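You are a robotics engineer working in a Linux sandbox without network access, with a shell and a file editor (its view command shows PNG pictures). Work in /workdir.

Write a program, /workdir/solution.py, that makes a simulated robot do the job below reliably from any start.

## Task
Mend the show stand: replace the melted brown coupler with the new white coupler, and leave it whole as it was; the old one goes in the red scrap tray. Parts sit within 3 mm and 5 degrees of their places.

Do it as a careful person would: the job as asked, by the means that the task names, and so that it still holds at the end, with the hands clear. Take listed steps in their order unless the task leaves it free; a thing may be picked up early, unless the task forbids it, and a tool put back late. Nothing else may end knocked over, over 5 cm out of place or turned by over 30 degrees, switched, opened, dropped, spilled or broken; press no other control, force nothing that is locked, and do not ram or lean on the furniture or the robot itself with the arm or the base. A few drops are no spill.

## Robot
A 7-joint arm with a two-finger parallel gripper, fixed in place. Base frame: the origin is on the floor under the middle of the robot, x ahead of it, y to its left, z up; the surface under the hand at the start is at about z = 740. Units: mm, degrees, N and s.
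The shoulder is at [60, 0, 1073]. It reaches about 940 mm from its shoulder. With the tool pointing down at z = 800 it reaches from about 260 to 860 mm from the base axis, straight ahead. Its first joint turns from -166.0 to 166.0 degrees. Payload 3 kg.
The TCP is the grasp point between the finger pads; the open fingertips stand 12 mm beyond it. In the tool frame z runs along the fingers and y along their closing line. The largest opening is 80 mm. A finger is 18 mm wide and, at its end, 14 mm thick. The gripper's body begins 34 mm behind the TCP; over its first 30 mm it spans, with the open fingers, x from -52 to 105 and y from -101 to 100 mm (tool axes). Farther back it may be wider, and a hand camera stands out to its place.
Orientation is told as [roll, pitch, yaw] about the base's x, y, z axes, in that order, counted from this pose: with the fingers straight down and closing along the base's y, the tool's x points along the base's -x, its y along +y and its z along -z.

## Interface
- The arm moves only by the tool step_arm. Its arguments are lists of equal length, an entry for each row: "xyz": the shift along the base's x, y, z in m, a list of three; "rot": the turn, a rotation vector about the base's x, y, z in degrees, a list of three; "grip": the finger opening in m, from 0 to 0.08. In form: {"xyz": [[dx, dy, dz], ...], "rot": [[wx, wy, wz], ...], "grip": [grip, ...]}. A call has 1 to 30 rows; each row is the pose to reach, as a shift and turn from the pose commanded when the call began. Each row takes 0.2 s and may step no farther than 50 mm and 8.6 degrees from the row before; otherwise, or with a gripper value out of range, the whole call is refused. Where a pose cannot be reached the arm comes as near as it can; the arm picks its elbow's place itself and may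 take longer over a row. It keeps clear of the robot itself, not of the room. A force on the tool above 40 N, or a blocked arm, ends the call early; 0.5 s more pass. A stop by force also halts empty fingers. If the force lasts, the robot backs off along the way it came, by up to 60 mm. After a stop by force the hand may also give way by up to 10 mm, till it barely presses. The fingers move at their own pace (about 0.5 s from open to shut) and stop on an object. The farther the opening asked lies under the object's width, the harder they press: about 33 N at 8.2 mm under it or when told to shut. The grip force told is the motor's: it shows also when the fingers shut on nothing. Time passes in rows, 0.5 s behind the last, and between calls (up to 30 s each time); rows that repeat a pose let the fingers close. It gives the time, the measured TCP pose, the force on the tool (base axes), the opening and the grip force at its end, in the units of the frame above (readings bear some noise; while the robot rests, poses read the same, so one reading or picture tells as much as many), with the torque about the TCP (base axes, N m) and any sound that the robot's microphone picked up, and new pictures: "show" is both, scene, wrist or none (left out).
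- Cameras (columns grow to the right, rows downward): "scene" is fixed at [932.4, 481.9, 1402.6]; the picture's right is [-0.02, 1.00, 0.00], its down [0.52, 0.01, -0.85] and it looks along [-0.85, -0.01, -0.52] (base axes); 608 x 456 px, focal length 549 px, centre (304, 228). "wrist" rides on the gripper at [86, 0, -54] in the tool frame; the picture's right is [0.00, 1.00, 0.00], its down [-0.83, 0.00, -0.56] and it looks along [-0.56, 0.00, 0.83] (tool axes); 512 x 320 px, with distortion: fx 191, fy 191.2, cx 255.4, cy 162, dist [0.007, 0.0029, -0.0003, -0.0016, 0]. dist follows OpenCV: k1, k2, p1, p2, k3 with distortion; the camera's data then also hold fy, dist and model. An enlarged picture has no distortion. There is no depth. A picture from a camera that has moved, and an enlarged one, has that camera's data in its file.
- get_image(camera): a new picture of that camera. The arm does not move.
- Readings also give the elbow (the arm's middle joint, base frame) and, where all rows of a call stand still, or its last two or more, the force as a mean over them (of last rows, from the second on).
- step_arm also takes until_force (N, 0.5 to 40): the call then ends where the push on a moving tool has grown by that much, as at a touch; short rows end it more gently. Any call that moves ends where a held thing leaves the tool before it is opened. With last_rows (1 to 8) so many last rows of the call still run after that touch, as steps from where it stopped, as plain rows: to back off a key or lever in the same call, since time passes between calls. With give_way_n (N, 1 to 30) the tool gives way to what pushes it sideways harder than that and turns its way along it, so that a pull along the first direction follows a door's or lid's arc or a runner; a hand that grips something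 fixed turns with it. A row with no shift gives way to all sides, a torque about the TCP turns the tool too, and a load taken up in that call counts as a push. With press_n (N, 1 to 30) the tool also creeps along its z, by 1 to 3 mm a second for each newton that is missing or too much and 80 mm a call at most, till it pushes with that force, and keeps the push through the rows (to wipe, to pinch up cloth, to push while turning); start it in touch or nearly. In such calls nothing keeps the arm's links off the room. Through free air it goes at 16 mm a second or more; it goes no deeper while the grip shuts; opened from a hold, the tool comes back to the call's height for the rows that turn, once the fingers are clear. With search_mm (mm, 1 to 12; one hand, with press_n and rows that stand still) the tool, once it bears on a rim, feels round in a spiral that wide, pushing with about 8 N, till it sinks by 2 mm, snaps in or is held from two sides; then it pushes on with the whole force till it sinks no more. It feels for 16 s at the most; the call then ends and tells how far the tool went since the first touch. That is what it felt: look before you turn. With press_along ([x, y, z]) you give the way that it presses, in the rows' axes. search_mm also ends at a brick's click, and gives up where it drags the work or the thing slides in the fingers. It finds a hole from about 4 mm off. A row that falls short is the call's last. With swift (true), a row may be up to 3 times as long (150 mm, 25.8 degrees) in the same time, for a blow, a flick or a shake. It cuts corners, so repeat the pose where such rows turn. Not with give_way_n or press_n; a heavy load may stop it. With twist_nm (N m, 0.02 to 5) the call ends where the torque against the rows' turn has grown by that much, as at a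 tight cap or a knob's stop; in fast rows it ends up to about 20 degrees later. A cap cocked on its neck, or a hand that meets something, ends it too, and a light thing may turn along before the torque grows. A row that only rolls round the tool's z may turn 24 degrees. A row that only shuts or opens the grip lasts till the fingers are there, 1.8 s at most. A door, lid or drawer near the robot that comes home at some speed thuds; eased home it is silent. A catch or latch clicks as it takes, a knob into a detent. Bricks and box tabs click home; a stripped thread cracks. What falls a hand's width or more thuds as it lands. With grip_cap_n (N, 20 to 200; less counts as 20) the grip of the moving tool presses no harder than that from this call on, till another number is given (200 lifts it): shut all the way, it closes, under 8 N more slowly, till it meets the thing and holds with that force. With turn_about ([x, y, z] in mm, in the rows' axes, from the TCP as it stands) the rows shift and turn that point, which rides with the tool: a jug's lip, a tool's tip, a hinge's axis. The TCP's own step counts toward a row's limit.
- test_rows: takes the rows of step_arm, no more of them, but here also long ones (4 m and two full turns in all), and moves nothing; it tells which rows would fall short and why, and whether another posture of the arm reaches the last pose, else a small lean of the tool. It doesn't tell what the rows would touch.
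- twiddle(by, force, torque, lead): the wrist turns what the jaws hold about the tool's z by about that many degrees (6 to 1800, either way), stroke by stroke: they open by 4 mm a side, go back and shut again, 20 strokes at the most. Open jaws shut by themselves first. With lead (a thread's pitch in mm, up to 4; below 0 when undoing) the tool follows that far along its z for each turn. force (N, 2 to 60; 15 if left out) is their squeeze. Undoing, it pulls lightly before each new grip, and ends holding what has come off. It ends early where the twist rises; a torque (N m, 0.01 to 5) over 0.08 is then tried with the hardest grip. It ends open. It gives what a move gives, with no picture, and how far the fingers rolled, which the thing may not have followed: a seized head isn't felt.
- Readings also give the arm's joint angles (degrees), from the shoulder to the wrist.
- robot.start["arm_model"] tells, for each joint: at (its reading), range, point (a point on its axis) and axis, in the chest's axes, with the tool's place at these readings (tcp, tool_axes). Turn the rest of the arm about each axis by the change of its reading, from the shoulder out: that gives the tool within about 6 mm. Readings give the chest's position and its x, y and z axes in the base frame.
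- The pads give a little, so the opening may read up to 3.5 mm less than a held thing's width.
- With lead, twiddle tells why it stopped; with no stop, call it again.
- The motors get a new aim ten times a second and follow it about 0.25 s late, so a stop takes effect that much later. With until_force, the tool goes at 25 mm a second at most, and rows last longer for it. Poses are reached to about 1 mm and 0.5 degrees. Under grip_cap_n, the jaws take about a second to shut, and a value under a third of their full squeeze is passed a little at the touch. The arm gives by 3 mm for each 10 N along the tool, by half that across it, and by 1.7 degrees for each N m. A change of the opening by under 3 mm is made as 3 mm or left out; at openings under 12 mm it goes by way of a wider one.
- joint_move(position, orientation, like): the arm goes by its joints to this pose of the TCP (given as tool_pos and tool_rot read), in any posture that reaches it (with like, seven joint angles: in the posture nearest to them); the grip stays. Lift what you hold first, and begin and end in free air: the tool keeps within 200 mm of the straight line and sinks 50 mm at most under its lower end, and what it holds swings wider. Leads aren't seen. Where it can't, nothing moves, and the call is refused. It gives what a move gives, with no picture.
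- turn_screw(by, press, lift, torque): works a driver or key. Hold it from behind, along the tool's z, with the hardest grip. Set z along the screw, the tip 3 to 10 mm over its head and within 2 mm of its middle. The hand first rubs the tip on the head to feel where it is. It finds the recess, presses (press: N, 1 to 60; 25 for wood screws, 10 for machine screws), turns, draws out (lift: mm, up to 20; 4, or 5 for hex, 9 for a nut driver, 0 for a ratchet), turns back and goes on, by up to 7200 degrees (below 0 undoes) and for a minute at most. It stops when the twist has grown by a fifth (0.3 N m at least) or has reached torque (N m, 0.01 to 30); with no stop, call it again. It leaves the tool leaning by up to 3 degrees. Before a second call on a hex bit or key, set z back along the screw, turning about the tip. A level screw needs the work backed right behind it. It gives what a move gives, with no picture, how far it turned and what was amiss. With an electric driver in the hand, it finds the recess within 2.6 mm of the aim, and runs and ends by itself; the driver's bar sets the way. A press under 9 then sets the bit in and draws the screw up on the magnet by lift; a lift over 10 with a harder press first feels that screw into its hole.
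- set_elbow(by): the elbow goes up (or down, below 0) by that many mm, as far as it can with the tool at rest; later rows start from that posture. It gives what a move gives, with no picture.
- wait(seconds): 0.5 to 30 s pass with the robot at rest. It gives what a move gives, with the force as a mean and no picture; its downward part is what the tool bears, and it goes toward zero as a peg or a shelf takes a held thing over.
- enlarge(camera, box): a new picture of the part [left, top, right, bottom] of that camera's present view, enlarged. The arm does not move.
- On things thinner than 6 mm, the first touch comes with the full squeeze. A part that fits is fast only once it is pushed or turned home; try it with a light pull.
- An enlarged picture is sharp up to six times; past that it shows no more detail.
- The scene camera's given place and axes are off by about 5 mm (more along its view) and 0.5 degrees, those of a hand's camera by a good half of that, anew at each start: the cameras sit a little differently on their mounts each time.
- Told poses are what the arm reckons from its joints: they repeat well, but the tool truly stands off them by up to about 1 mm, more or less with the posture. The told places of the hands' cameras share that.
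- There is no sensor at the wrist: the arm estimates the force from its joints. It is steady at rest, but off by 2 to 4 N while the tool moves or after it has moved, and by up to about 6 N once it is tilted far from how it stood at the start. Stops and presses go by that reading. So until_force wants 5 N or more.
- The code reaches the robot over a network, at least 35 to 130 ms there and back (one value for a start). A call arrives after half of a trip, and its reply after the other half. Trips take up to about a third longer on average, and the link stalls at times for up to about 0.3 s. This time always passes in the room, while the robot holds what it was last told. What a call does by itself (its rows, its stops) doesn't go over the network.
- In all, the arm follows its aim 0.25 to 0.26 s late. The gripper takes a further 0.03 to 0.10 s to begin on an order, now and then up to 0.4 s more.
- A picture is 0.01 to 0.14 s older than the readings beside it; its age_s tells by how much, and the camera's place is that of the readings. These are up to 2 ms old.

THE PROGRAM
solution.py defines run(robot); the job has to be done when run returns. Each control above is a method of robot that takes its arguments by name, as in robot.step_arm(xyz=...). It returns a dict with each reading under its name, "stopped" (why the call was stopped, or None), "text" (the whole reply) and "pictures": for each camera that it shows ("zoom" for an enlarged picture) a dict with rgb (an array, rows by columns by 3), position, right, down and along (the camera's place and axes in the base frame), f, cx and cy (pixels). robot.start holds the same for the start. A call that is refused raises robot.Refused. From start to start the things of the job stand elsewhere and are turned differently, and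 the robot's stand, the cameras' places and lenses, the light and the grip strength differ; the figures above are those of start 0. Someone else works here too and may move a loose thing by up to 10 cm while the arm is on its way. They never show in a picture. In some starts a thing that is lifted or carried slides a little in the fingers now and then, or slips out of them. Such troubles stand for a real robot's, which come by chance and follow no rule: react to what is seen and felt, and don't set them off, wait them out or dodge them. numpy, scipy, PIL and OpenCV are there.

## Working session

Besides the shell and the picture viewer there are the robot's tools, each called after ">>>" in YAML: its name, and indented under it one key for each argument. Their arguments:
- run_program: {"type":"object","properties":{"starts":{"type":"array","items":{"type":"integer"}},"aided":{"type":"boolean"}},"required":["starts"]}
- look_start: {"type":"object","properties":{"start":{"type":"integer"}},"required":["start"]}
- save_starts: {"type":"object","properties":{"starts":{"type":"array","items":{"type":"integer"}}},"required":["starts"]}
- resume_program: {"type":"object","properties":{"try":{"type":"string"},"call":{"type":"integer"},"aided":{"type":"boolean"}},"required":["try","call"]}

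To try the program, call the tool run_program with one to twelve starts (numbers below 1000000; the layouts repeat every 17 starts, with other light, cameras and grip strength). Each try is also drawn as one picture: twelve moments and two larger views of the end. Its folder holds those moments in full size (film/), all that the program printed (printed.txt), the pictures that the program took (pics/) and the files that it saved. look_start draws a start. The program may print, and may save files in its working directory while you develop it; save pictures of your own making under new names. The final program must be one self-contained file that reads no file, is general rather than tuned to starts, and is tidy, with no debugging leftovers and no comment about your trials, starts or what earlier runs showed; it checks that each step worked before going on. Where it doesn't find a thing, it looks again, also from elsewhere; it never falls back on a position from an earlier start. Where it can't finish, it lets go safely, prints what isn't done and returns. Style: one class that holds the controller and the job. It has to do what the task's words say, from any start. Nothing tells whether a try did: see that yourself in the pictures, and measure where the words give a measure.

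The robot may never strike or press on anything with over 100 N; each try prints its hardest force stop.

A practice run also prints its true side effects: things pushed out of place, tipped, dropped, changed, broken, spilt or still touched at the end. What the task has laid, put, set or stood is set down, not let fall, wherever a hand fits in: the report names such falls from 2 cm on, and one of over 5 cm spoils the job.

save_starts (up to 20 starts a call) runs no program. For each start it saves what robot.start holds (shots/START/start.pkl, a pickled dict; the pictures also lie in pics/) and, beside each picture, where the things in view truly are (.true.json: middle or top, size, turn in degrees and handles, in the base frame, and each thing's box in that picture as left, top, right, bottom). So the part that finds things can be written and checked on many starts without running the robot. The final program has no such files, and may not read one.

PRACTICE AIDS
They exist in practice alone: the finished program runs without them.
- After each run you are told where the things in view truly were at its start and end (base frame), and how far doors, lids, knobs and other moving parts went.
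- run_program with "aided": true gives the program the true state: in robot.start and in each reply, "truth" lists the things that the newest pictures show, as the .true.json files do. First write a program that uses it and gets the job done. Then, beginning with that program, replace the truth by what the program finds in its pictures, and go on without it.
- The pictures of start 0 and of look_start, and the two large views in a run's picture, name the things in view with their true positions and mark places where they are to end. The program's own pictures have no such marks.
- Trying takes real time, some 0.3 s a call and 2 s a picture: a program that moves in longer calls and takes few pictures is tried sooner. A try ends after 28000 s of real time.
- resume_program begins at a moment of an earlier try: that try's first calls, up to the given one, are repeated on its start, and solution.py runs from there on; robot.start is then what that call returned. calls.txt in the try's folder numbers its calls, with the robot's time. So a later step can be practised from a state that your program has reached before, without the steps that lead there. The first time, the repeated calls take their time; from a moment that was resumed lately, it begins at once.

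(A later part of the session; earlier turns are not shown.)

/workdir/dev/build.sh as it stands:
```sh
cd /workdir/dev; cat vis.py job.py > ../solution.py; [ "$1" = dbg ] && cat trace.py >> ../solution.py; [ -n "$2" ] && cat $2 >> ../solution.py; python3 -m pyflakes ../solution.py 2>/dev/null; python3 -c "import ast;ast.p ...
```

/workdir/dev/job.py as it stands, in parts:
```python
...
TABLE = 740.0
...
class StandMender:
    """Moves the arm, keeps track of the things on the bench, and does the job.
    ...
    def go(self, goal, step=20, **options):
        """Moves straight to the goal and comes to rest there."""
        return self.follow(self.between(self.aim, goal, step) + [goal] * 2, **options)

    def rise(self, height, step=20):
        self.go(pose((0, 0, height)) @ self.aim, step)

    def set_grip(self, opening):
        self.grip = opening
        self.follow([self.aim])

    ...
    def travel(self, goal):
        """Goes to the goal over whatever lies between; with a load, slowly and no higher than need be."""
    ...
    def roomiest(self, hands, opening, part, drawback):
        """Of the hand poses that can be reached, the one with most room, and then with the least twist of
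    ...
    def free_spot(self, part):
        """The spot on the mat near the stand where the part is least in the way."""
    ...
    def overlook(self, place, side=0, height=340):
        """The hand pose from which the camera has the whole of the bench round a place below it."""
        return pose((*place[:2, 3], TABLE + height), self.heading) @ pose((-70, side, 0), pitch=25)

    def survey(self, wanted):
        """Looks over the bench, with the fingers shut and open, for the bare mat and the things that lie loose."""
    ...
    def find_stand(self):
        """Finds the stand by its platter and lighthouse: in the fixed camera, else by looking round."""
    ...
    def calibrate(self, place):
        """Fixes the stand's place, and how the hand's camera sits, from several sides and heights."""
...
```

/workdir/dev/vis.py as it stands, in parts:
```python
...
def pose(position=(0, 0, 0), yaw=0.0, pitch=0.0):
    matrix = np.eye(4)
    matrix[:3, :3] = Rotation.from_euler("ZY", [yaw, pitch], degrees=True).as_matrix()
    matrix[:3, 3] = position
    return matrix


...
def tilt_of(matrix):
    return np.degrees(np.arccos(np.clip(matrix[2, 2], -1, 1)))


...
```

```bash
cd /workdir/runs; sed -n '/> bring platter/,$p' 034_start221/log.txt | cut -c1-200 | head -150
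```

```text
54 > bring platter 
54 > survey platter
     #8 examine lighthouse -> True q0.78 [-70.3 665.0 740.5 y85 t0.5]
     #9 examine platter -> True q0.87 [109.9 589.8 796.0 y85 t0.0]
     #10 examine new coupler -> True q0.64 [242.4 379.4 740.0 y82 t0.0]
     #11 examine scrap tray -> True q0.85 [328.5 573.3 740.0 y81 t0.0]
61 > chart 
     joints [79.1, 10.9, 6.5, 100.6, -0.8, 93.4, 1.2]
61 > pick platter
     roomiest [109.9 589.8 822.0 y85 t0.0]
     #12 examine platter -> True q0.80 [109.9 589.3 796.0 y85 t0.0]
     follow {'until_force': 9} [110.3 589.5 822.1 y85 t0.2] F[0.9, -0.2, 0.0] op70.1  
     #13 examine platter -> True q0.77 [110.1 589.4 796.0 y85 t0.0]
69 > take platter
     #14 examine platter -> True q0.86 [109.3 588.9 817.6 y85 t0.0] inhand [-0.3 0.1 -26.1 y0 t0.2] op39.8
     free_spot [34.8 409.3 740.0 y-0 t0.0]
73 > offer [34.8 409.3 740.0 y85 t0.0] 
     roomiest [35.0 409.6 766.1 y85 t0.0]
75 > lose 
Trying again: the platter slipped out of the fingers
77 > back_off 
79 > survey platter
     #15 examine lighthouse -> True q0.80 [-70.5 665.0 740.5 y85 t0.5]
     #16 examine platter -> False q0.48 [107.7 586.8 814.0 y85 t6.0]
82 > seek platter [109.8 589.3 740.0 y85 t0.0]
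     #17 examine platter [117.8 597.3 740.0 y85 t0.0] -> False q0.05 [128.5 610.7 740.0 y85 t0.0]
     #18 examine platter [453.8 573.3 740.0 y85 t0.0] -> False q0.05 [454.3 571.7 740.0 y85 t0.0]
     #19 examine platter [-58.2 333.3 740.0 y85 t0.0] -> False q0.08 [-49.2 337.2 740.0 y85 t0.0]
     #20 examine new coupler -> True q0.62 [242.1 379.3 740.0 y82 t0.0]
     #21 examine scrap tray -> True q0.89 [328.2 573.1 740.0 y81 t0.0]
     #22 examine platter -> False q0.49 [108.1 585.4 809.2 y85 t4.9]
85 > seek platter [109.8 589.3 740.0 y85 t0.0]
     #23 examine platter [125.8 605.3 740.0 y85 t0.0] -> True q0.55 [117.4 621.6 740.0 y85 t0.0]
85 > chart 
     joints [77.7, 11.0, 8.0, 100.4, -1.0, 93.4, 1.3]
85 > pick platter
     roomiest [117.4 621.6 766.0 y85 t0.0]
     #24 examine platter -> False q0.05 [128.1 650.0 740.0 y85 t0.0]
90 > back_off 
92 > seek platter [117.4 621.6 740.0 y85 t0.0]
     #25 examine platter [69.4 621.6 740.0 y85 t0.0] -> False q0.30 [75.1 623.3 738.7 y85 t3.6]
     #26 examine platter [149.4 605.6 740.0 y85 t0.0] -> False q0.34 [147.4 607.0 739.9 y85 t1.9]
92 > locate platter
94 > seek platter [117.4 621.6 740.0 y85 t0.0]
     #27 examine platter [109.4 589.6 796.0 y85 t0.0] -> True q0.88 [111.3 589.8 796.0 y85 t0.0]
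     roomiest [111.3 589.8 822.0 y85 t0.0]
     #28 examine platter -> True q0.78 [111.0 589.4 796.0 y85 t0.0]
     follow {'until_force': 9} [111.0 589.5 821.9 y85 t0.2] F[1.4, -1.0, 2.6] op70.1  
     #29 examine platter -> True q0.83 [111.5 589.2 795.8 y85 t0.2]
101 > take platter
     #30 examine platter -> True q0.90 [111.2 589.5 817.7 y85 t0.1] inhand [-0.1 0.1 -26.1 y0 t0.3] op39.7
     free_spot [34.8 409.3 740.0 y-0 t0.0]
106 > offer [34.8 409.3 740.0 y85 t0.0] 
     roomiest [35.0 409.4 766.1 y85 t0.0]
     #31 examine platter -> True q0.88 [35.1 408.9 760.1 y85 t0.1] inhand [-0.1 -0.2 -26.1 y0 t0.3] op39.7
111 > lower [34.8 409.3 740.0 y85 t0.0] 
     follow {'until_force': 6} [33.9 409.8 765.9 y85 t0.2] F[0.6, -1.2, 1.2] op39.7 stopped in row 7: the force on the tool changed by as much a 
115 > release 
     #32 examine platter -> True q0.86 [34.0 409.5 740.1 y85 t0.1]
     #33 examine old coupler -> True q0.67 [110.1 589.8 786.0 y-1 t0.0]
122 > find_posts 
     posts [109.8 589.3 740.0 y91 t0.0] ribs -0.5
122 > bring old coupler 
122 > survey old coupler
     #34 examine lighthouse -> True q0.80 [-70.4 665.0 740.5 y85 t0.5]
     #35 examine platter -> True q0.67 [34.3 410.4 740.1 y85 t0.1]
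     #36 examine old coupler -> True q0.76 [109.8 589.9 786.0 y-1 t0.0]
     #37 examine new coupler -> True q0.58 [242.2 379.5 740.0 y83 t0.0]
     #38 examine scrap tray -> True q0.92 [328.2 573.2 740.0 y81 t0.0]
128 > chart 
     joints [77.1, 11.1, 8.7, 100.2, -1.0, 93.7, 1.7]
128 > pick old coupler
     roomiest [109.8 589.9 793.0 y85 t0.0]
     #39 examine old coupler -> True q0.70 [110.0 589.6 786.0 y-1 t0.0]
     follow {'until_force': 9} [109.6 589.5 792.6 y84 t0.2] F[1.9, 0.0, 0.2] op41.9  
     #40 examine old coupler -> True q0.67 [110.1 590.4 786.0 y-1 t0.0]
136 > take old coupler
     follow {} [109.6 589.0 815.2 y84 t0.2] F[0.8, 0.8, -0.8] op27.4  pop
     #41 examine old coupler -> True q0.66 [109.6 589.5 808.5 y-1 t0.2] hue -1.05 -0.92 -0.31 inhand [0.5 0.1 -6.7 y-85 t0.0] op27.4
140 > offer [328.2 573.7 749.3 y-4 t0.0] 
     roomiest [328.6 573.4 756.0 y141 t0.0]
142 > lose 
Trying again: the old coupler slipped out of the fingers
144 > back_off 
146 > survey old coupler
     #42 examine lighthouse -> True q0.80 [-70.0 665.0 740.5 y85 t0.5]
     #43 examine platter -> True q0.70 [34.4 410.4 740.1 y85 t0.1]
     #44 examine old coupler -> False q0.28 [153.8 583.6 793.9 y-152 t89.9]
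149 > seek old coupler [109.8 589.3 740.0 y91 t0.0]
     #45 examine old coupler [-103.2 706.3 740.0 y11 t0.0] -> False q0.00 [-103.2 706.3 740.0 y11 t0.0]
     #46 examine old coupler [361.8 532.3 740.0 y11 t0.0] -> False q0.22 [360.8 534.2 754.2 y180 t90.0]
     #47 examine old coupler [373.8 616.3 740.0 y11 t0.0] -> False q0.20 [373.8 607.7 755.5 y-180 t90.0]
     #48 examine old coupler [-100.2 700.3 740.0 y11 t0.0] -> False q0.00 [-100.2 700.3 740.0 y11 t0.0]
     #49 examine old coupler [373.8 610.3 740.0 y11 t0.0] -> False q0.17 [374.4 598.6 754.8 y165 t90.0]
     #50 examine old coupler [361.8 541.3 740.0 y11 t0.0] -> False q0.24 [360.7 533.6 754.1 y180 t90.1]
     #51 examine new coupler -> True q0.65 [242.5 379.5 740.0 y82 t0.0]
     #52 examine scrap tray -> True q0.85 [328.5 573.3 740.0 y81 t0.0]
     #53 examine old coupler -> False q0.27 [155.5 583.8 793.8 y-179 t87.9]
157 > seek old coupler [109.8 589.3 740.0 y91 t0.0]
     #54 examine old coupler [361.8 532.3 740.0 y11 t0.0] -> False q0.17 [360.8 534.2 754.3 y180 t90.0]
     #55 examine old coupler [-79.2 676.3 740.0 y11 t0.0] -> False q0.00 [-79.2 676.3 740.0 y11 t0.0]
     #56 examine old coupler [310.8 622.3 740.0 y11 t0.0] -> False q0.33 [316.7 613.3 753.7 y90 t90.0]
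     #57 examine old coupler [373.8 610.3 740.0 y11 t0.0] -> False q0.23 [374.5 599.2 754.5 y165 t90.0]
     #58 examine old coupler [361.8 541.3 740.0 y11 t0.0] -> False q0.15 [361.6 530.6 753.3 y165 t90.0]
     #59 examine old coupler [-85.2 682.3 740.0 y11 t0.0] -> False q0.00 [-85.2 682.3 740.0 y11 t0.0]
157 > chart 
     joints [74.8, 11.1, 11.2, 100.3, -1.3, 93.7, 1.7]
157 > locate old coupler
166 > seek old coupler [156.9 587.0 820.7 y11 t0.2]
     #60 examine old coupler [135.9 590.0 779.0 y11 t0.0] -> True q0.73 [134.9 588.6 779.0 y24 t0.0]
166 > chart 
     joints [74.5, 17.3, 6.6, 108.3, -3.3, 79.4, -2.1]
166 > pick old coupler
     roomiest [134.9 588.6 792.7 y160 t0.0]
     #61 examine old coupler -> False q0.00 [136.1 587.6 779.0 y22 t0.0]
172 > back_off 
172 > seek old coupler [134.9 588.6 779.0 y24 t0.0]
172 > locate old coupler
178 > seek old coupler [134.9 588.6 779.0 y24 t0.0]
     #62 examine old coupler [125.9 558.6 779.0 y24 t0.0] -> True q0.73 [127.0 558.5 779.0 y26 t0.0]
     roomiest [127.0 558.5 792.7 y160 t0.0]
     #63 examine old coupler -> True q0.75 [126.8 558.2 779.6 y27 t0.6]
     follow {'until_force': 9} [126.8 557.9 793.0 y160 t0.1] F[0.6, 0.4, 2.3] op41.9  
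     #64 examine old coupler -> True q0.66 [126.5 558.3 779.6 y26 t0.6]
189 > take old coupler
     #65 examine old coupler -> True q0.69 [127.4 557.6 802.5 y27 t2.1] hue -1.07 -1.00 -0.42 inhand [-1.0 -0.1 -12.7 y-133 t2.0] op26.6
193 > offer [328.4 572.2 743.3 y-52 t2.0] 
     roomiest [327.3 573.2 756.0 y141 t2.0]
     #66 examine old coupler -> True q0.75 [327.7 573.1 813.3 y8 t1.9] hue -1.12 -1.06 -0.41 inhand [0.1 -0.1 -13.1 y-133 t0.7] op26.6
     #67 examine scrap tray -> True q0.68 [327.5 571.7 740.0 y81 t0.0]
198 > lower [328.4 572.2 743.3 y8 t2.0] 
     follow {'until_force': 6} [328.5 573.1 757.3 y141 t2.3] F[1.4, -0.6, 2.8] op26.6 stopped in row 19: the force on the tool changed by as much  
207 > release 
     #68 examine old coupler -> True q0.68 [327.9 571.9 743.3 y9 t0.4]
210 > bring new coupler 
210 > survey new coupler
     #69 examine lighthouse -> True q0.80 [-70.1 664.9 740.4 y85 t0.5]
     #70 examine platter -> True q0.68 [34.4 410.4 740.1 y85 t0.1]
     #71 examine old coupler -> True q0.77 [328.6 572.2 743.3 y9 t0.4]
     #72 examine new coupler -> True q0.64 [242.3 379.4 740.0 y81 t0.0]
     #73 examine scrap tray -> True q0.90 [328.4 573.5 740.0 y81 t0.0]
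218 > chart 
     joints [74.9, 11.2, 11.2, 100.3, -1.4, 93.7, 1.9]
218 > pick new coupler
     roomiest [242.3 379.4 753.7 y85 t0.0]
     #74 examine new coupler -> True q0.67 [242.4 379.3 740.0 y79 t0.0]
     follow {'until_force': 9} [242.6 379.3 753.8 y85 t0.2] F[1.3, 0.6, 0.8] op41.9  
     #75 examine new coupler -> True q0.69 [242.2 379.6 740.0 y79 t0.0]
226 > take new coupler
     #76 examine new coupler -> True q0.60 [242.8 379.6 754.3 y79 t0.0] hue -0.25 -0.23 -0.18 inhand [-0.0 0.1 -13.9 y-6 t0.2] op26.9
```

```bash
cd /workdir/runs; grep -vE "joints|> (survey|chart)|examine (lighthouse|platter|scrap)" 033_start7/log.txt | cut -c1-190 | head -120
```

```text
0 > calibrate [63.6 696.0 799.8 y-0 t0.0]
     stand [59.4 689.9 740.0 y90 t0.0] corr [3.9 0.4 -1.6 y0 t0.2] cast [1.   1.04 0.97]
26 > seek new coupler [59.4 689.9 740.0 y90 t0.0]
     #0 examine new coupler [320.4 605.9 740.0 y90 t0.0] -> True q0.78 [319.4 605.5 740.0 y180 t0.0]
26 > seek scrap tray [59.4 689.9 740.0 y90 t0.0]
29 > pick new coupler
     roomiest [319.4 605.5 753.7 y105 t0.0]
     #2 examine new coupler -> True q0.74 [319.8 605.5 740.0 y61 t0.0]
     follow {'until_force': 9} [319.7 605.4 753.3 y105 t0.1] F[-0.2, 0.1, 0.2] op41.9  
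     #3 examine new coupler -> True q0.60 [319.8 605.5 740.0 y61 t0.0]
38 > take new coupler
     #4 examine new coupler -> True q0.70 [319.7 605.6 753.7 y61 t1.0] hue -0.22 -0.19 -0.15 inhand [0.1 0.1 -13.6 y-44 t1.1] op26.6
     free_spot [-120.6 614.9 740.0 y-0 t0.0]
41 > offer [-120.6 614.9 740.0 y61 t0.0] 
     roomiest [-120.5 614.9 753.6 y165 t0.0]
     #5 examine new coupler -> True q0.70 [-121.8 615.0 759.5 y121 t1.2] hue -0.20 -0.18 -0.15 inhand [0.9 0.1 -13.6 y-44 t1.1] op26.6
53 > lower [-120.6 614.9 740.0 y121 t0.0] 
     follow {'until_force': 6} [-120.0 615.3 753.3 y165 t0.1] F[0.4, 0.7, -0.3] op26.6 stopped in row 8: the force on the tool changed by as much a 
57 > release 
     #6 examine new coupler -> True q0.67 [-120.4 615.1 739.7 y121 t1.1]
60 > pick new coupler
     roomiest [-120.2 615.2 754.9 y105 t20.0]
     #7 examine new coupler -> True q0.66 [-119.6 615.6 740.0 y120 t0.6]
     follow {'until_force': 9} [-119.7 615.4 755.1 y105 t19.9] F[-0.2, 0.6, -0.4] op41.6  
     #8 examine new coupler -> True q0.69 [-119.9 615.6 740.0 y120 t0.6]
69 > take new coupler
     #9 examine new coupler -> True q0.70 [-120.5 614.8 754.4 y118 t1.2] hue -0.27 -0.22 -0.17 inhand [-5.7 0.9 -13.6 y12 t20.0] op26.6
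     free_spot [-120.6 614.9 740.0 y-0 t0.0]
72 > offer [-121.6 600.1 754.7 y90 t82.0] 
     roomiest [-111.9 589.0 756.0 y-45 t62.0]
     #10 examine new coupler -> True q0.58 [-121.9 599.4 792.6 y-45 t84.5] hue -0.16 -0.14 -0.09 inhand [-8.4 0.4 -12.1 y13 t22.4] op26.6
83 > lower [-121.6 600.1 754.7 y-45 t82.0] 
     follow {'until_force': 6} [-111.5 589.3 761.9 y-46 t59.4] F[-0.1, -0.6, 0.1] op26.6 stopped in row 10: the force on the tool changed by as much  
89 > release 
     #11 examine new coupler -> False q0.00 [-121.3 599.9 774.8 y-44 t81.9]
     #12 examine new coupler -> False q0.00 [-121.3 599.9 774.8 y-44 t81.9]
100 > seek new coupler [59.4 689.9 740.0 y90 t0.0]
     #13 examine new coupler [-93.6 560.9 740.0 y-44 t0.0] -> True q0.86 [-89.8 561.5 755.0 y29 t180.0]
TRUTH 0 []
  believed tilt 180 [-89.8 561.5 755. ]
103 > pick new coupler
     roomiest [-89.8 561.5 756.0 y90 t20.0]
     #15 examine new coupler -> False q0.00 [-89.8 561.5 755.0 y149 t180.0]
108 > back_off 
108 > seek new coupler [-89.8 561.5 755.0 y149 t180.0]
     #16 examine new coupler [-83.8 498.5 740.0 y149 t0.0] -> True q0.78 [-83.7 493.5 755.0 y88 t180.0]
     roomiest [-83.7 493.5 756.0 y90 t20.0]
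     #17 examine new coupler -> True q0.79 [-83.6 493.5 755.2 y-33 t179.5]
     follow {'until_force': 9} [-83.5 493.8 755.5 y90 t20.1] F[-0.3, 0.7, -0.9] op42.0  
     #18 examine new coupler -> True q0.76 [-83.4 492.6 756.1 y58 t179.4]
119 > take new coupler
     #19 examine new coupler -> True q0.81 [-83.3 491.6 778.1 y-60 t179.4] hue -0.23 -0.20 -0.14 inhand [-1.8 0.1 1.3 y-152 t159.3] op27.2
     free_spot [-15.6 509.9 740.0 y-0 t0.0]
123 > offer [-15.7 510.2 758.2 y-86 t97.3] 
     roomiest [-15.4 510.4 756.0 y-165 t62.0]
     #20 examine new coupler -> True q0.69 [-15.9 509.8 793.1 y19 t97.4] hue -0.15 -0.13 -0.10 inhand [-1.8 0.1 1.4 y-153 t159.1] op27.2
131 > lower [-15.7 510.2 758.2 y19 t97.3] 
     follow {'until_force': 6} [-15.7 510.3 764.4 y-165 t61.5] F[0.9, -0.1, 1.7] op27.2 stopped in row 9: the force on the tool changed by as much a 
135 > release 
     #21 examine new coupler -> False q0.18 [6.5 523.4 755.5 y-163 t92.9]
     #22 examine new coupler -> False q0.11 [-1.7 519.4 740.0 y69 t0.0]
146 > seek new coupler [59.4 689.9 740.0 y90 t0.0]
     #23 examine new coupler [17.4 521.9 740.0 y19 t0.0] -> True q0.70 [17.9 522.8 755.0 y-0 t180.0]
TRUTH 1 [([19.0, 523.0, 747.0], 180, 121.0)]
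  believed tilt 180 [ 17.9 522.8 755. ]
149 > pick new coupler
     roomiest [17.9 522.8 756.0 y90 t20.0]
     #25 examine new coupler -> True q0.82 [18.6 523.1 755.0 y61 t180.0]
     follow {'until_force': 9} [18.1 523.2 755.6 y90 t19.8] F[-0.6, -0.6, -0.2] op42.0  
     #26 examine new coupler -> True q0.64 [18.5 523.5 755.0 y-60 t180.0]
158 > take new coupler
     #27 examine new coupler -> True q0.78 [18.6 523.2 778.1 y-61 t179.4] hue -0.20 -0.18 -0.14 inhand [-0.2 -0.3 0.1 y-152 t160.8] op27.2
     free_spot [-120.6 614.9 740.0 y-0 t0.0]
163 > offer [-120.3 614.8 756.3 y-85 t98.8] 
     roomiest [-120.1 615.0 756.0 y-45 t62.0]
     #28 examine new coupler -> True q0.72 [-120.6 615.4 791.5 y140 t98.4] hue -0.15 -0.13 -0.09 inhand [-0.7 0.0 0.2 y-151 t160.8] op27.2
173 > lower [-120.3 614.8 756.3 y140 t98.8] 
     follow {'until_force': 6} [-120.5 614.6 764.9 y-45 t61.8] F[0.2, -0.7, 2.1] op27.2 stopped in row 10: the force on the tool changed by as much  
177 > release 
     #29 examine new coupler -> False q0.20 [-134.3 623.8 755.0 y28 t180.0]
     #30 examine new coupler -> False q0.35 [-134.5 625.1 755.0 y33 t180.0]
189 > seek new coupler [59.4 689.9 740.0 y90 t0.0]
     #31 examine new coupler [-141.6 626.9 740.0 y140 t0.0] -> True q0.90 [-138.6 626.3 755.0 y60 t180.0]
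TRUTH 2 [([-138.0, 627.0, 747.0], 180, -2.0)]
  believed tilt 180 [-138.6  626.3  755. ]
192 > pick new coupler
     roomiest [-138.6 626.3 756.0 y150 t20.0]
     #33 examine new coupler -> True q0.87 [-138.0 626.2 755.5 y-62 t179.4]
     follow {'until_force': 9} [-138.2 626.2 756.7 y150 t19.5] F[-1.2, -0.1, 0.0] op42.0  
     #34 examine new coupler -> True q0.86 [-138.0 626.4 755.7 y-61 t179.2]
203 > take new coupler
     #35 examine new coupler -> True q0.77 [-138.3 626.4 777.7 y-61 t179.2] hue -0.21 -0.20 -0.11 inhand [-0.2 0.1 -1.0 y150 t161.3] op27.2
     free_spot [-15.6 509.9 740.0 y-0 t0.0]
208 > offer [-15.7 508.9 755.7 y-96 t99.3] 
     roomiest [-16.7 508.8 756.0 y-165 t62.0]
     #36 examine new coupler -> True q0.80 [-15.6 509.3 791.0 y9 t99.0] hue -0.15 -0.13 -0.10 inhand [-0.4 0.2 -0.9 y150 t161.3] op27.2
213 > lower [-15.7 508.9 755.7 y9 t99.3] 
     follow {'until_force': 6} [-16.3 509.2 765.2 y-165 t62.2] F[0.0, 0.8, 0.8] op27.2 stopped in row 8: the force on the tool changed by as much a 
217 > release 
     #37 examine new coupler -> False q0.19 [-7.2 517.5 752.7 y0 t90.0]
     #38 examine new coupler -> False q0.21 [-3.5 517.0 755.5 y-45 t89.6]
227 > seek new coupler [59.4 689.9 740.0 y90 t0.0]
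     #39 examine new coupler [11.4 515.9 740.0 y9 t0.0] -> True q0.77 [12.1 514.9 755.0 y-1 t180.0]
TRUTH 3 []
  believed tilt 180 [ 12.1 514.9 755. ]
230 > pick new coupler
     roomiest [12.1 514.9 756.0 y90 t20.0]
     #41 examine new coupler -> True q0.79 [12.3 515.5 755.0 y-3 t180.0]
     follow {'until_force': 9} [12.0 515.6 755.9 y90 t19.6] F[-1.1, 1.2, -0.2] op42.0  
     #42 examine new coupler -> True q0.74 [12.3 514.9 755.4 y-4 t179.1]
240 > take new coupler
     #43 examine new coupler -> True q0.65 [12.6 515.6 777.0 y-12 t179.1] hue -0.20 -0.18 -0.12 inhand [-0.1 -0.4 -0.5 y-102 t161.2] op27.2
     free_spot [-120.6 614.9 740.0 y-0 t0.0]
244 > offer [-120.2 614.4 755.9 y-53 t99.2] 
     roomiest [-119.5 614.4 756.0 y-45 t62.0]
     #44 examine new coupler -> True q0.69 [-119.7 614.7 789.9 y149 t99.0] hue -0.15 -0.14 -0.10 inhand [0.2 -0.0 -0.6 y-123 t161.2] op27.2
255 > lower [-120.2 614.4 755.9 y172 t99.2] 
Traceback (most recent call last):
  File "solution.py", line 1142, in run
    try: _run(robot)
```

```bash
cd /workdir/runs; grep -vE "joints|> (survey|chart)|examine (lighthouse|platter|scrap)" 033_start1/log.txt | cut -c1-190 | tail -75
```

```text
TRUTH 0 []
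  believed tilt 180 [-46.8 528.6 755. ]
102 > pick new coupler
     roomiest [-46.8 528.6 756.0 y75 t20.0]
     #15 examine new coupler -> True q0.86 [-45.4 527.6 755.5 y-36 t179.5]
     follow {'until_force': 9} [-45.6 527.9 756.5 y75 t20.1] F[-1.0, 1.3, -0.4] op41.7  
     #16 examine new coupler -> True q0.71 [-45.5 527.3 755.5 y-36 t179.5]
112 > take new coupler
     #17 examine new coupler -> True q0.82 [-46.0 527.5 777.5 y-35 t179.3] hue -0.27 -0.20 -0.06 inhand [-1.0 0.6 -0.5 y-110 t160.5] op26.7
     free_spot [84.5 459.4 740.0 y-0 t0.0]
116 > offer [83.8 458.6 756.6 y-77 t98.5] 
     roomiest [83.0 459.3 756.0 y171 t62.0]
     #18 examine new coupler -> True q0.70 [83.3 459.5 790.5 y12 t98.6] hue -0.02 -0.01 0.01 inhand [-0.3 -0.1 -0.8 y-112 t160.5] op26.7
124 > lower [83.8 458.6 756.6 y13 t98.5] 
     follow {'until_force': 6} [83.0 458.8 763.8 y171 t61.6] F[-0.2, -1.3, 0.6] op26.7 stopped in row 10: the force on the tool changed by as much  
129 > release 
     #19 examine new coupler -> True q0.62 [82.0 466.1 754.8 y-6 t89.3]
     #20 examine new coupler -> True q0.76 [82.9 466.9 751.7 y-177 t88.2]
TRUTH 1 [([92.0, 466.0, 754.0], 90, 83.0)]
  believed tilt 88 [ 82.9 466.9 751.7]
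141 > pick new coupler
     roomiest [90.2 466.1 752.2 y-7 t0.0]
     #22 examine new coupler -> False q0.38 [93.6 465.1 755.3 y165 t91.4]
148 > back_off 
150 > seek new coupler [82.9 466.9 751.7 y-177 t88.2]
     #23 examine new coupler [94.9 463.9 740.0 y-177 t0.0] -> True q0.64 [83.2 466.3 755.3 y-5 t89.2]
     roomiest [90.5 465.7 755.8 y-6 t0.0]
     #24 examine new coupler -> False q0.37 [93.8 465.1 755.2 y166 t91.3]
154 > back_off 
154 > seek new coupler [83.2 466.3 755.3 y-180 t89.2]
     #25 examine new coupler [98.2 463.3 740.0 y-180 t0.0] -> False q0.37 [93.9 465.0 755.1 y166 t91.3]
     #26 examine new coupler [113.2 460.3 740.0 y-180 t0.0] -> False q0.07 [111.7 461.6 740.0 y180 t0.0]
     #27 examine new coupler [53.2 322.3 740.0 y-180 t0.0] -> False q0.02 [53.1 322.9 740.0 y-178 t0.0]
     #28 examine new coupler [98.2 463.3 740.0 y-180 t0.0] -> False q0.37 [94.0 465.0 755.0 y166 t91.3]
     #29 examine new coupler [113.2 463.3 740.0 y-180 t0.0] -> False q0.06 [112.0 463.9 740.0 y173 t0.0]
     #30 examine new coupler [65.2 607.3 740.0 y-180 t0.0] -> False q0.14 [67.5 616.2 740.0 y41 t0.0]
154 > locate new coupler
166 > seek new coupler [83.2 466.3 755.3 y-180 t89.2]
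     #31 examine new coupler [95.2 469.3 740.0 y-180 t0.0] -> True q0.75 [82.8 466.0 758.3 y-7 t90.6]
     roomiest [90.2 465.3 758.6 y-6 t0.0]
     #32 examine new coupler -> False q0.44 [93.7 465.2 755.0 y173 t91.6]
172 > back_off 
175 > seek new coupler [82.8 466.0 758.3 y140 t90.6]
     #33 examine new coupler [97.8 466.0 740.0 y140 t0.0] -> True q0.68 [83.8 466.3 754.5 y-6 t90.4]
     roomiest [91.2 465.6 755.0 y-6 t0.0]
     #34 examine new coupler -> False q0.45 [93.6 465.5 755.5 y173 t91.7]
178 > back_off 
181 > seek new coupler [83.8 466.3 754.5 y174 t90.4]
     #35 examine new coupler [95.8 466.3 740.0 y174 t0.0] -> True q0.68 [83.7 466.5 754.4 y-6 t90.4]
     roomiest [91.2 465.8 754.9 y-6 t0.0]
     #36 examine new coupler -> False q0.40 [93.7 465.6 755.4 y173 t91.4]
184 > back_off 
187 > seek new coupler [83.7 466.5 754.4 y171 t90.4]
     #37 examine new coupler [95.7 466.5 740.0 y171 t0.0] -> True q0.67 [83.8 466.1 754.8 y-6 t90.3]
     roomiest [91.2 465.5 755.2 y-6 t0.0]
     #38 examine new coupler -> False q0.42 [93.6 465.6 755.5 y173 t91.6]
191 > back_off 
194 > seek new coupler [83.8 466.1 754.8 y174 t90.3]
     #39 examine new coupler [95.8 466.1 740.0 y174 t0.0] -> True q0.65 [83.3 466.3 755.1 y-7 t88.9]
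Traceback (most recent call last):
  File "solution.py", line 1142, in run
    try: _run(robot)
         ~~~~^^^^^^^
  File "solution.py", line 1090, in run
    StandMender(robot).mend()
    ~~~~~~~~~~~~~~~~~~~~~~~^^
  File "solution.py", line 1155, in _mend
    self.pick(part)
    ~~~~~~~~~^^^^^^
  File "solution.py", line 1113, in g
    try: r = f(self, *a, **k)
             ~^^^^^^^^^^^^^^^
  File "solution.py", line 886, in pick
    raise InterruptedError(f"the {part.name} does not stay in one place")
InterruptedError: the new coupler does not stay in one place
```

```bash
cd /workdir/dev
cat > lean.py <<'E'


def _mend(self):
    self.calibrate(self.find_stand())
    self.survey(self.new)
    spot = self.free_spot(self.platter)
    self.set_grip(27)
    for lean in (0, -20, -26, -32, -38, 45, 50, 55, 60):
        hands = [spot @ pose((0, 0, 30), t, lean) for t in range(0, 360, 15)]
        hand = self.roomiest(hands, 27, self.new, lambda h: 0)
        self.travel(pose((0, 0, 25)) @ hand)
        self.go(pose((0, 0, -22)) @ hand, 2, until_force=5)
        print('LEAN', lean, round(tilt_of(self.hand()), 1), round(self.hand()[2, 3] - TABLE, 1), self.reading['wrist_force'], self.reading['wrist_torque'])
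        self.rise(60)
StandMender.mend = _mend
E
sh build.sh dbg lean.py
```

```text
1159 ../solution.py
```

>>> run_program:
  starts: [1]

```text
start 1: the program crashed; ended at 71 s after 67 calls; force stops 0; side effects: none; picture: runs/035_start1/film.png
truly, at the start (base frame, mm): new white coupler middle [307.0, 577.0, 747.0], turned 119.0 degrees; teal platter middle [160.0, 640.0, 814.0], turned 0.0 degrees; model lighthouse middle [160.0, 640.0, 866.0], turned 0.0 degrees; scrap tray top [306.0, 676.0, 744.0], turned -88.0 degrees
truly, at the end (base frame, mm): new white coupler middle [307.0, 577.0, 747.0], turned 119.0 degrees; teal platter middle [160.0, 640.0, 814.0], turned 0.0 degrees; model lighthouse middle [160.0, 640.0, 866.0], turned 0.0 degrees; melted brown coupler middle [160.0, 640.0, 794.0], turned 0.0 degrees; scrap tray top [306.0, 676.0, 744.0], turned -88.0 degrees; red scrap tray middle [306.0, 676.0, 755.0], turned -88.0 degrees; show stand leaflet middle [183.0, 884.0, 873.0], turned 10.0 degrees
LEAN 0 0.1 11.5 [-1.9, -0.7, 0.9] [0.07, -0.22, 0.17]
LEAN -20 20.1 13.7 [-1.3, 1.2, 1.0] [-0.24, -0.12, 0.04]
LEAN -26 25.8 14.2 [-1.0, -0.7, 0.4] [0.01, -0.17, 0.15]
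LEAN -32 32.1 14.4 [-2.2, 2.6, 0.3] [-0.31, -0.31, -0.04]
Traceback (most recent call last):
  File "solution.py", line 1142, in run
    try: _run(robot)
         ~~~~^^^^^^^
  File "solution.py", line 1090, in run
    StandMender(robot).mend()
    ~~~~~~~~~~~~~~~~~~~~~~~^^
  File "solution.py", line 1154, in _mend
    hand = self.roomiest(hands, 27, self.new, lambda h: 0)
  File "solution.py", line 1113, in g
    try: r = f(self, *a, **k)
             ~^^^^^^^^^^^^^^^
  File "solution.py", line 606, in roomiest
    raise RuntimeError(f"the hand cannot get at the place of the {part.name}")
RuntimeError: the hand cannot get at the place of the new coupler
```

```bash
cd /workdir/runs/035_start1; tail -32 log.txt | cut -c1-200; tail -40 calls.txt | cut -c1-260
```

```text
26 > seek scrap tray [159.5 639.3 740.0 y81 t0.0]
     #1 examine scrap tray [306.5 674.3 740.0 y101 t0.0] -> True q0.80 [305.1 676.3 740.0 y92 t0.0]
29 > chart 
     joints [81.4, 21.5, -0.2, 85.3, 0.2, 98.1, 0.5]
     free_spot [84.5 459.3 740.0 y-0 t0.0]
     roomiest [84.5 459.3 770.0 y75 t0.0]
     follow {'until_force': 5} [84.9 459.6 751.5 y75 t0.1] F[-1.9, -0.7, 0.9] op26.8 stopped in row 24: the force on the tool changed by as much  
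LEAN 0 0.1 11.5 [-1.9, -0.7, 0.9] [0.07, -0.22, 0.17]
     roomiest [84.5 459.3 770.0 y75 t20.0]
     follow {'until_force': 5} [84.7 459.5 753.7 y75 t20.1] F[-1.3, 1.2, 1.0] op26.7 stopped in row 23: the force on the tool changed by as much  
LEAN -20 20.1 13.7 [-1.3, 1.2, 1.0] [-0.24, -0.12, 0.04]
     roomiest [84.5 459.3 770.0 y75 t26.0]
     follow {'until_force': 5} [84.0 459.1 754.2 y75 t25.8] F[-1.0, -0.7, 0.4] op26.8 stopped in row 24: the force on the tool changed by as much  
LEAN -26 25.8 14.2 [-1.0, -0.7, 0.4] [0.01, -0.17, 0.15]
     roomiest [84.5 459.3 770.0 y60 t32.0]
     follow {'until_force': 5} [84.4 459.7 754.4 y60 t32.1] F[-2.2, 2.6, 0.3] op26.8 stopped in row 23: the force on the tool changed by as much  
LEAN -32 32.1 14.4 [-2.2, 2.6, 0.3] [-0.31, -0.31, -0.04]
Traceback (most recent call last):
  File "solution.py", line 1142, in run
    try: _run(robot)
         ~~~~^^^^^^^
  File "solution.py", line 1090, in run
    StandMender(robot).mend()
    ~~~~~~~~~~~~~~~~~~~~~~~^^
  File "solution.py", line 1154, in _mend
    hand = self.roomiest(hands, 27, self.new, lambda h: 0)
  File "solution.py", line 1113, in g
    try: r = f(self, *a, **k)
             ~^^^^^^^^^^^^^^^
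  File "solution.py", line 606, in roomiest
    raise RuntimeError(f"the hand cannot get at the place of the {part.name}")
RuntimeError: the hand cannot get at the place of the new coupler
28 38.7 s step_arm
29 40.3 s step_arm
30 40.4 s test_rows
31 42.9 s step_arm
32 48.0 s step_arm
33 49.6 s step_arm
34 49.7 s test_rows
35 52.5 s step_arm
36 57.8 s step_arm
37 59.4 s step_arm
38 59.5 s test_rows
39 59.6 s test_rows
40 59.6 s test_rows
41 62.6 s step_arm
42 67.9 s step_arm
43 69.4 s step_arm
44 69.5 s test_rows
45 69.6 s test_rows
46 69.7 s test_rows
47 69.8 s test_rows
48 69.8 s test_rows
49 69.9 s test_rows
50 70.0 s test_rows
51 70.1 s test_rows
52 70.2 s test_rows
53 70.3 s test_rows
54 70.3 s test_rows
55 70.4 s test_rows
56 70.5 s test_rows
57 70.6 s test_rows
58 70.6 s test_rows
59 70.7 s test_rows
60 70.8 s test_rows
61 70.9 s test_rows
62 71.0 s test_rows
63 71.0 s test_rows
64 71.1 s test_rows
65 71.2 s test_rows
66 71.3 s test_rows
67 71.4 s test_rows
```

View /workdir/runs/035_start1/film.png

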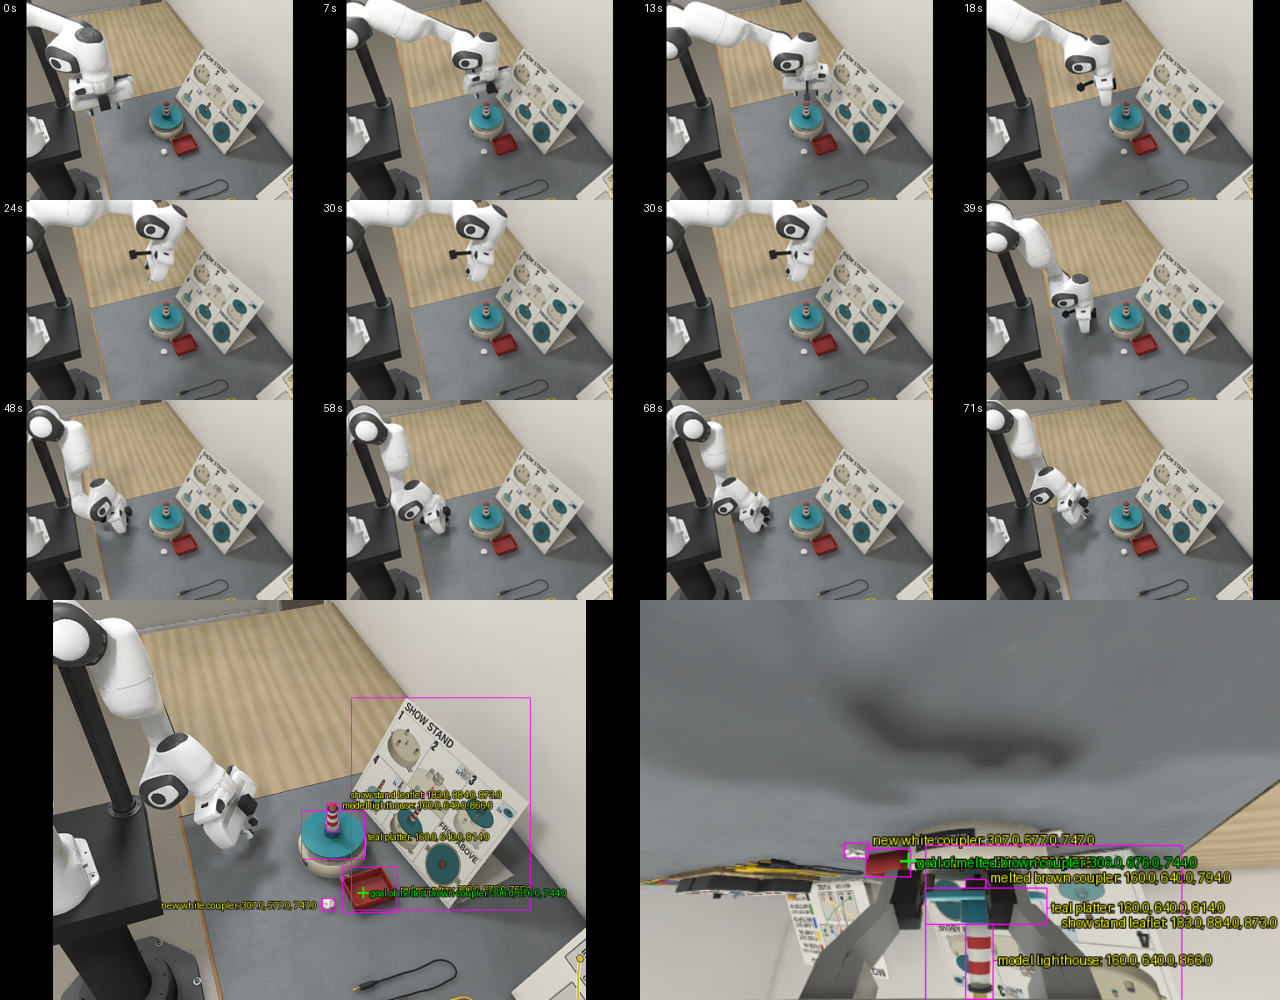

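```bash
cd /workdir/dev; cat > lean.py <<'E'


def _mend(self):
    self.calibrate(self.find_stand())
    self.survey(self.new)
    spot = self.free_spot(self.lighthouse)
    self.set_grip(27)
    t0 = self.robot.test_rows
    def t(**k):
        r = t0(**k)
        if 'would fall short' in r: print('   short:', r['text'][:300].replace('\n', ' '))
        return r
    self.robot.test_rows = t
    for lean in (-32, -36, -40, 45, 50, 55, 60):
        self.travel(self.overlook(self.stand))
        hands = [spot @ pose((0, 0, 30), t, lean) for t in range(0, 360, 15)]
        hand = self.roomiest(hands, 27, self.new, lambda h: 0)
        self.travel(pose((0, 0, 25)) @ hand)
        self.go(pose((0, 0, -22)) @ hand, 2, until_force=5)
        print('LEAN', lean, round(tilt_of(self.hand()), 1), round(self.hand()[2, 3] - TABLE, 1), self.reading['wrist_force'], self.reading['wrist_torque'], self.reading['joint angles'])
        self.rise(60)
StandMender.mend = _mend
E
sh build.sh dbg lean.py
```

```text
1166 ../solution.py
```

>>> run_program:
  starts: [1]

```text
start 1: the program ran to its end; ended at 156 s after 71 calls; force stops 0; side effects: none; picture: runs/036_start1/film.png
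truly, at the start (base frame, mm): new white coupler middle [307.0, 577.0, 747.0], turned 119.0 degrees; teal platter middle [160.0, 640.0, 814.0], turned 0.0 degrees; model lighthouse middle [160.0, 640.0, 866.0], turned 0.0 degrees; scrap tray top [306.0, 676.0, 744.0], turned -88.0 degrees
truly, at the end (base frame, mm): new white coupler middle [307.0, 577.0, 747.0], turned 119.0 degrees; teal platter middle [160.0, 640.0, 814.0], turned 0.0 degrees; model lighthouse middle [160.0, 640.0, 866.0], turned 0.0 degrees; scrap tray top [306.0, 676.0, 744.0], turned -88.0 degrees; show stand leaflet middle [183.0, 884.0, 873.0], turned 10.0 degrees; red scrap tray middle [306.0, 676.0, 755.0], turned -88.0 degrees
LEAN -32 31.9 14.1 [-1.1, 2.0, -0.2] [-0.31, -0.15, 0.16] [115.1, 44.1, -17.4, 127.8, -10.2, -22.0, 26.3]
LEAN -36 35.8 15.8 [-1.6, 1.5, -1.4] [-0.12, -0.28, 0.03] [30.9, 80.3, 66.9, 122.5, -134.0, 62.9, 95.4]
LEAN -40 39.7 23.1 [-1.7, 2.0, 1.9] [-0.56, -0.24, -0.08] [31.2, 78.0, 66.1, 124.0, -137.9, 62.6, 99.3]
   short: would fall short: row 14 (row 14: the arm would meet the robot's body; short by 19.0 mm and 9.0 degrees; no clear posture reaches the last pose from here; it does with the tool turned by [0.0, 11.0, 11.0] degrees about the base axes)
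LEAN 45 44.3 14.6 [-2.1, 2.3, -0.4] [-0.25, -0.39, 0.07] [33.9, 74.8, 62.8, 124.1, -143.4, 61.6, -73.5]
   short: would fall short: row 14 (row 14: the arm would meet the robot's body; short by 26.0 mm and 12.0 degrees; another posture of the arm reaches the last pose)
LEAN 50 50.2 14.1 [-2.1, 2.5, 0.0] [-0.43, -0.26, -0.09] [35.9, 72.3, 60.5, 125.4, -149.8, 63.7, -66.7]
   short: would fall short: row 14, 15 (row 14: the arm would meet the robot's body; short by 3.0 mm and 1.0 degrees; another posture of the arm reaches the last pose)
LEAN 55 55.1 16.6 [-1.2, 2.1, 0.8] [-0.53, -0.2, 0.05] [37.8, 69.8, 58.4, 126.4, -154.8, 65.3, -60.9]
   short: would fall short: row 14, 15 (row 14: the arm would meet the robot's body; short by 8.0 mm and 4.0 degrees; no clear posture reaches the last pose from here; it does with the tool turned by [15.0, 0.0, 0.0] degrees about the base axes)
LEAN 60 59.8 21.8 [-2.2, 4.0, 1.9] [-0.52, -0.22, -0.18] [40.3, 67.1, 56.7, 127.5, -157.9, 68.6, -55.6]
```

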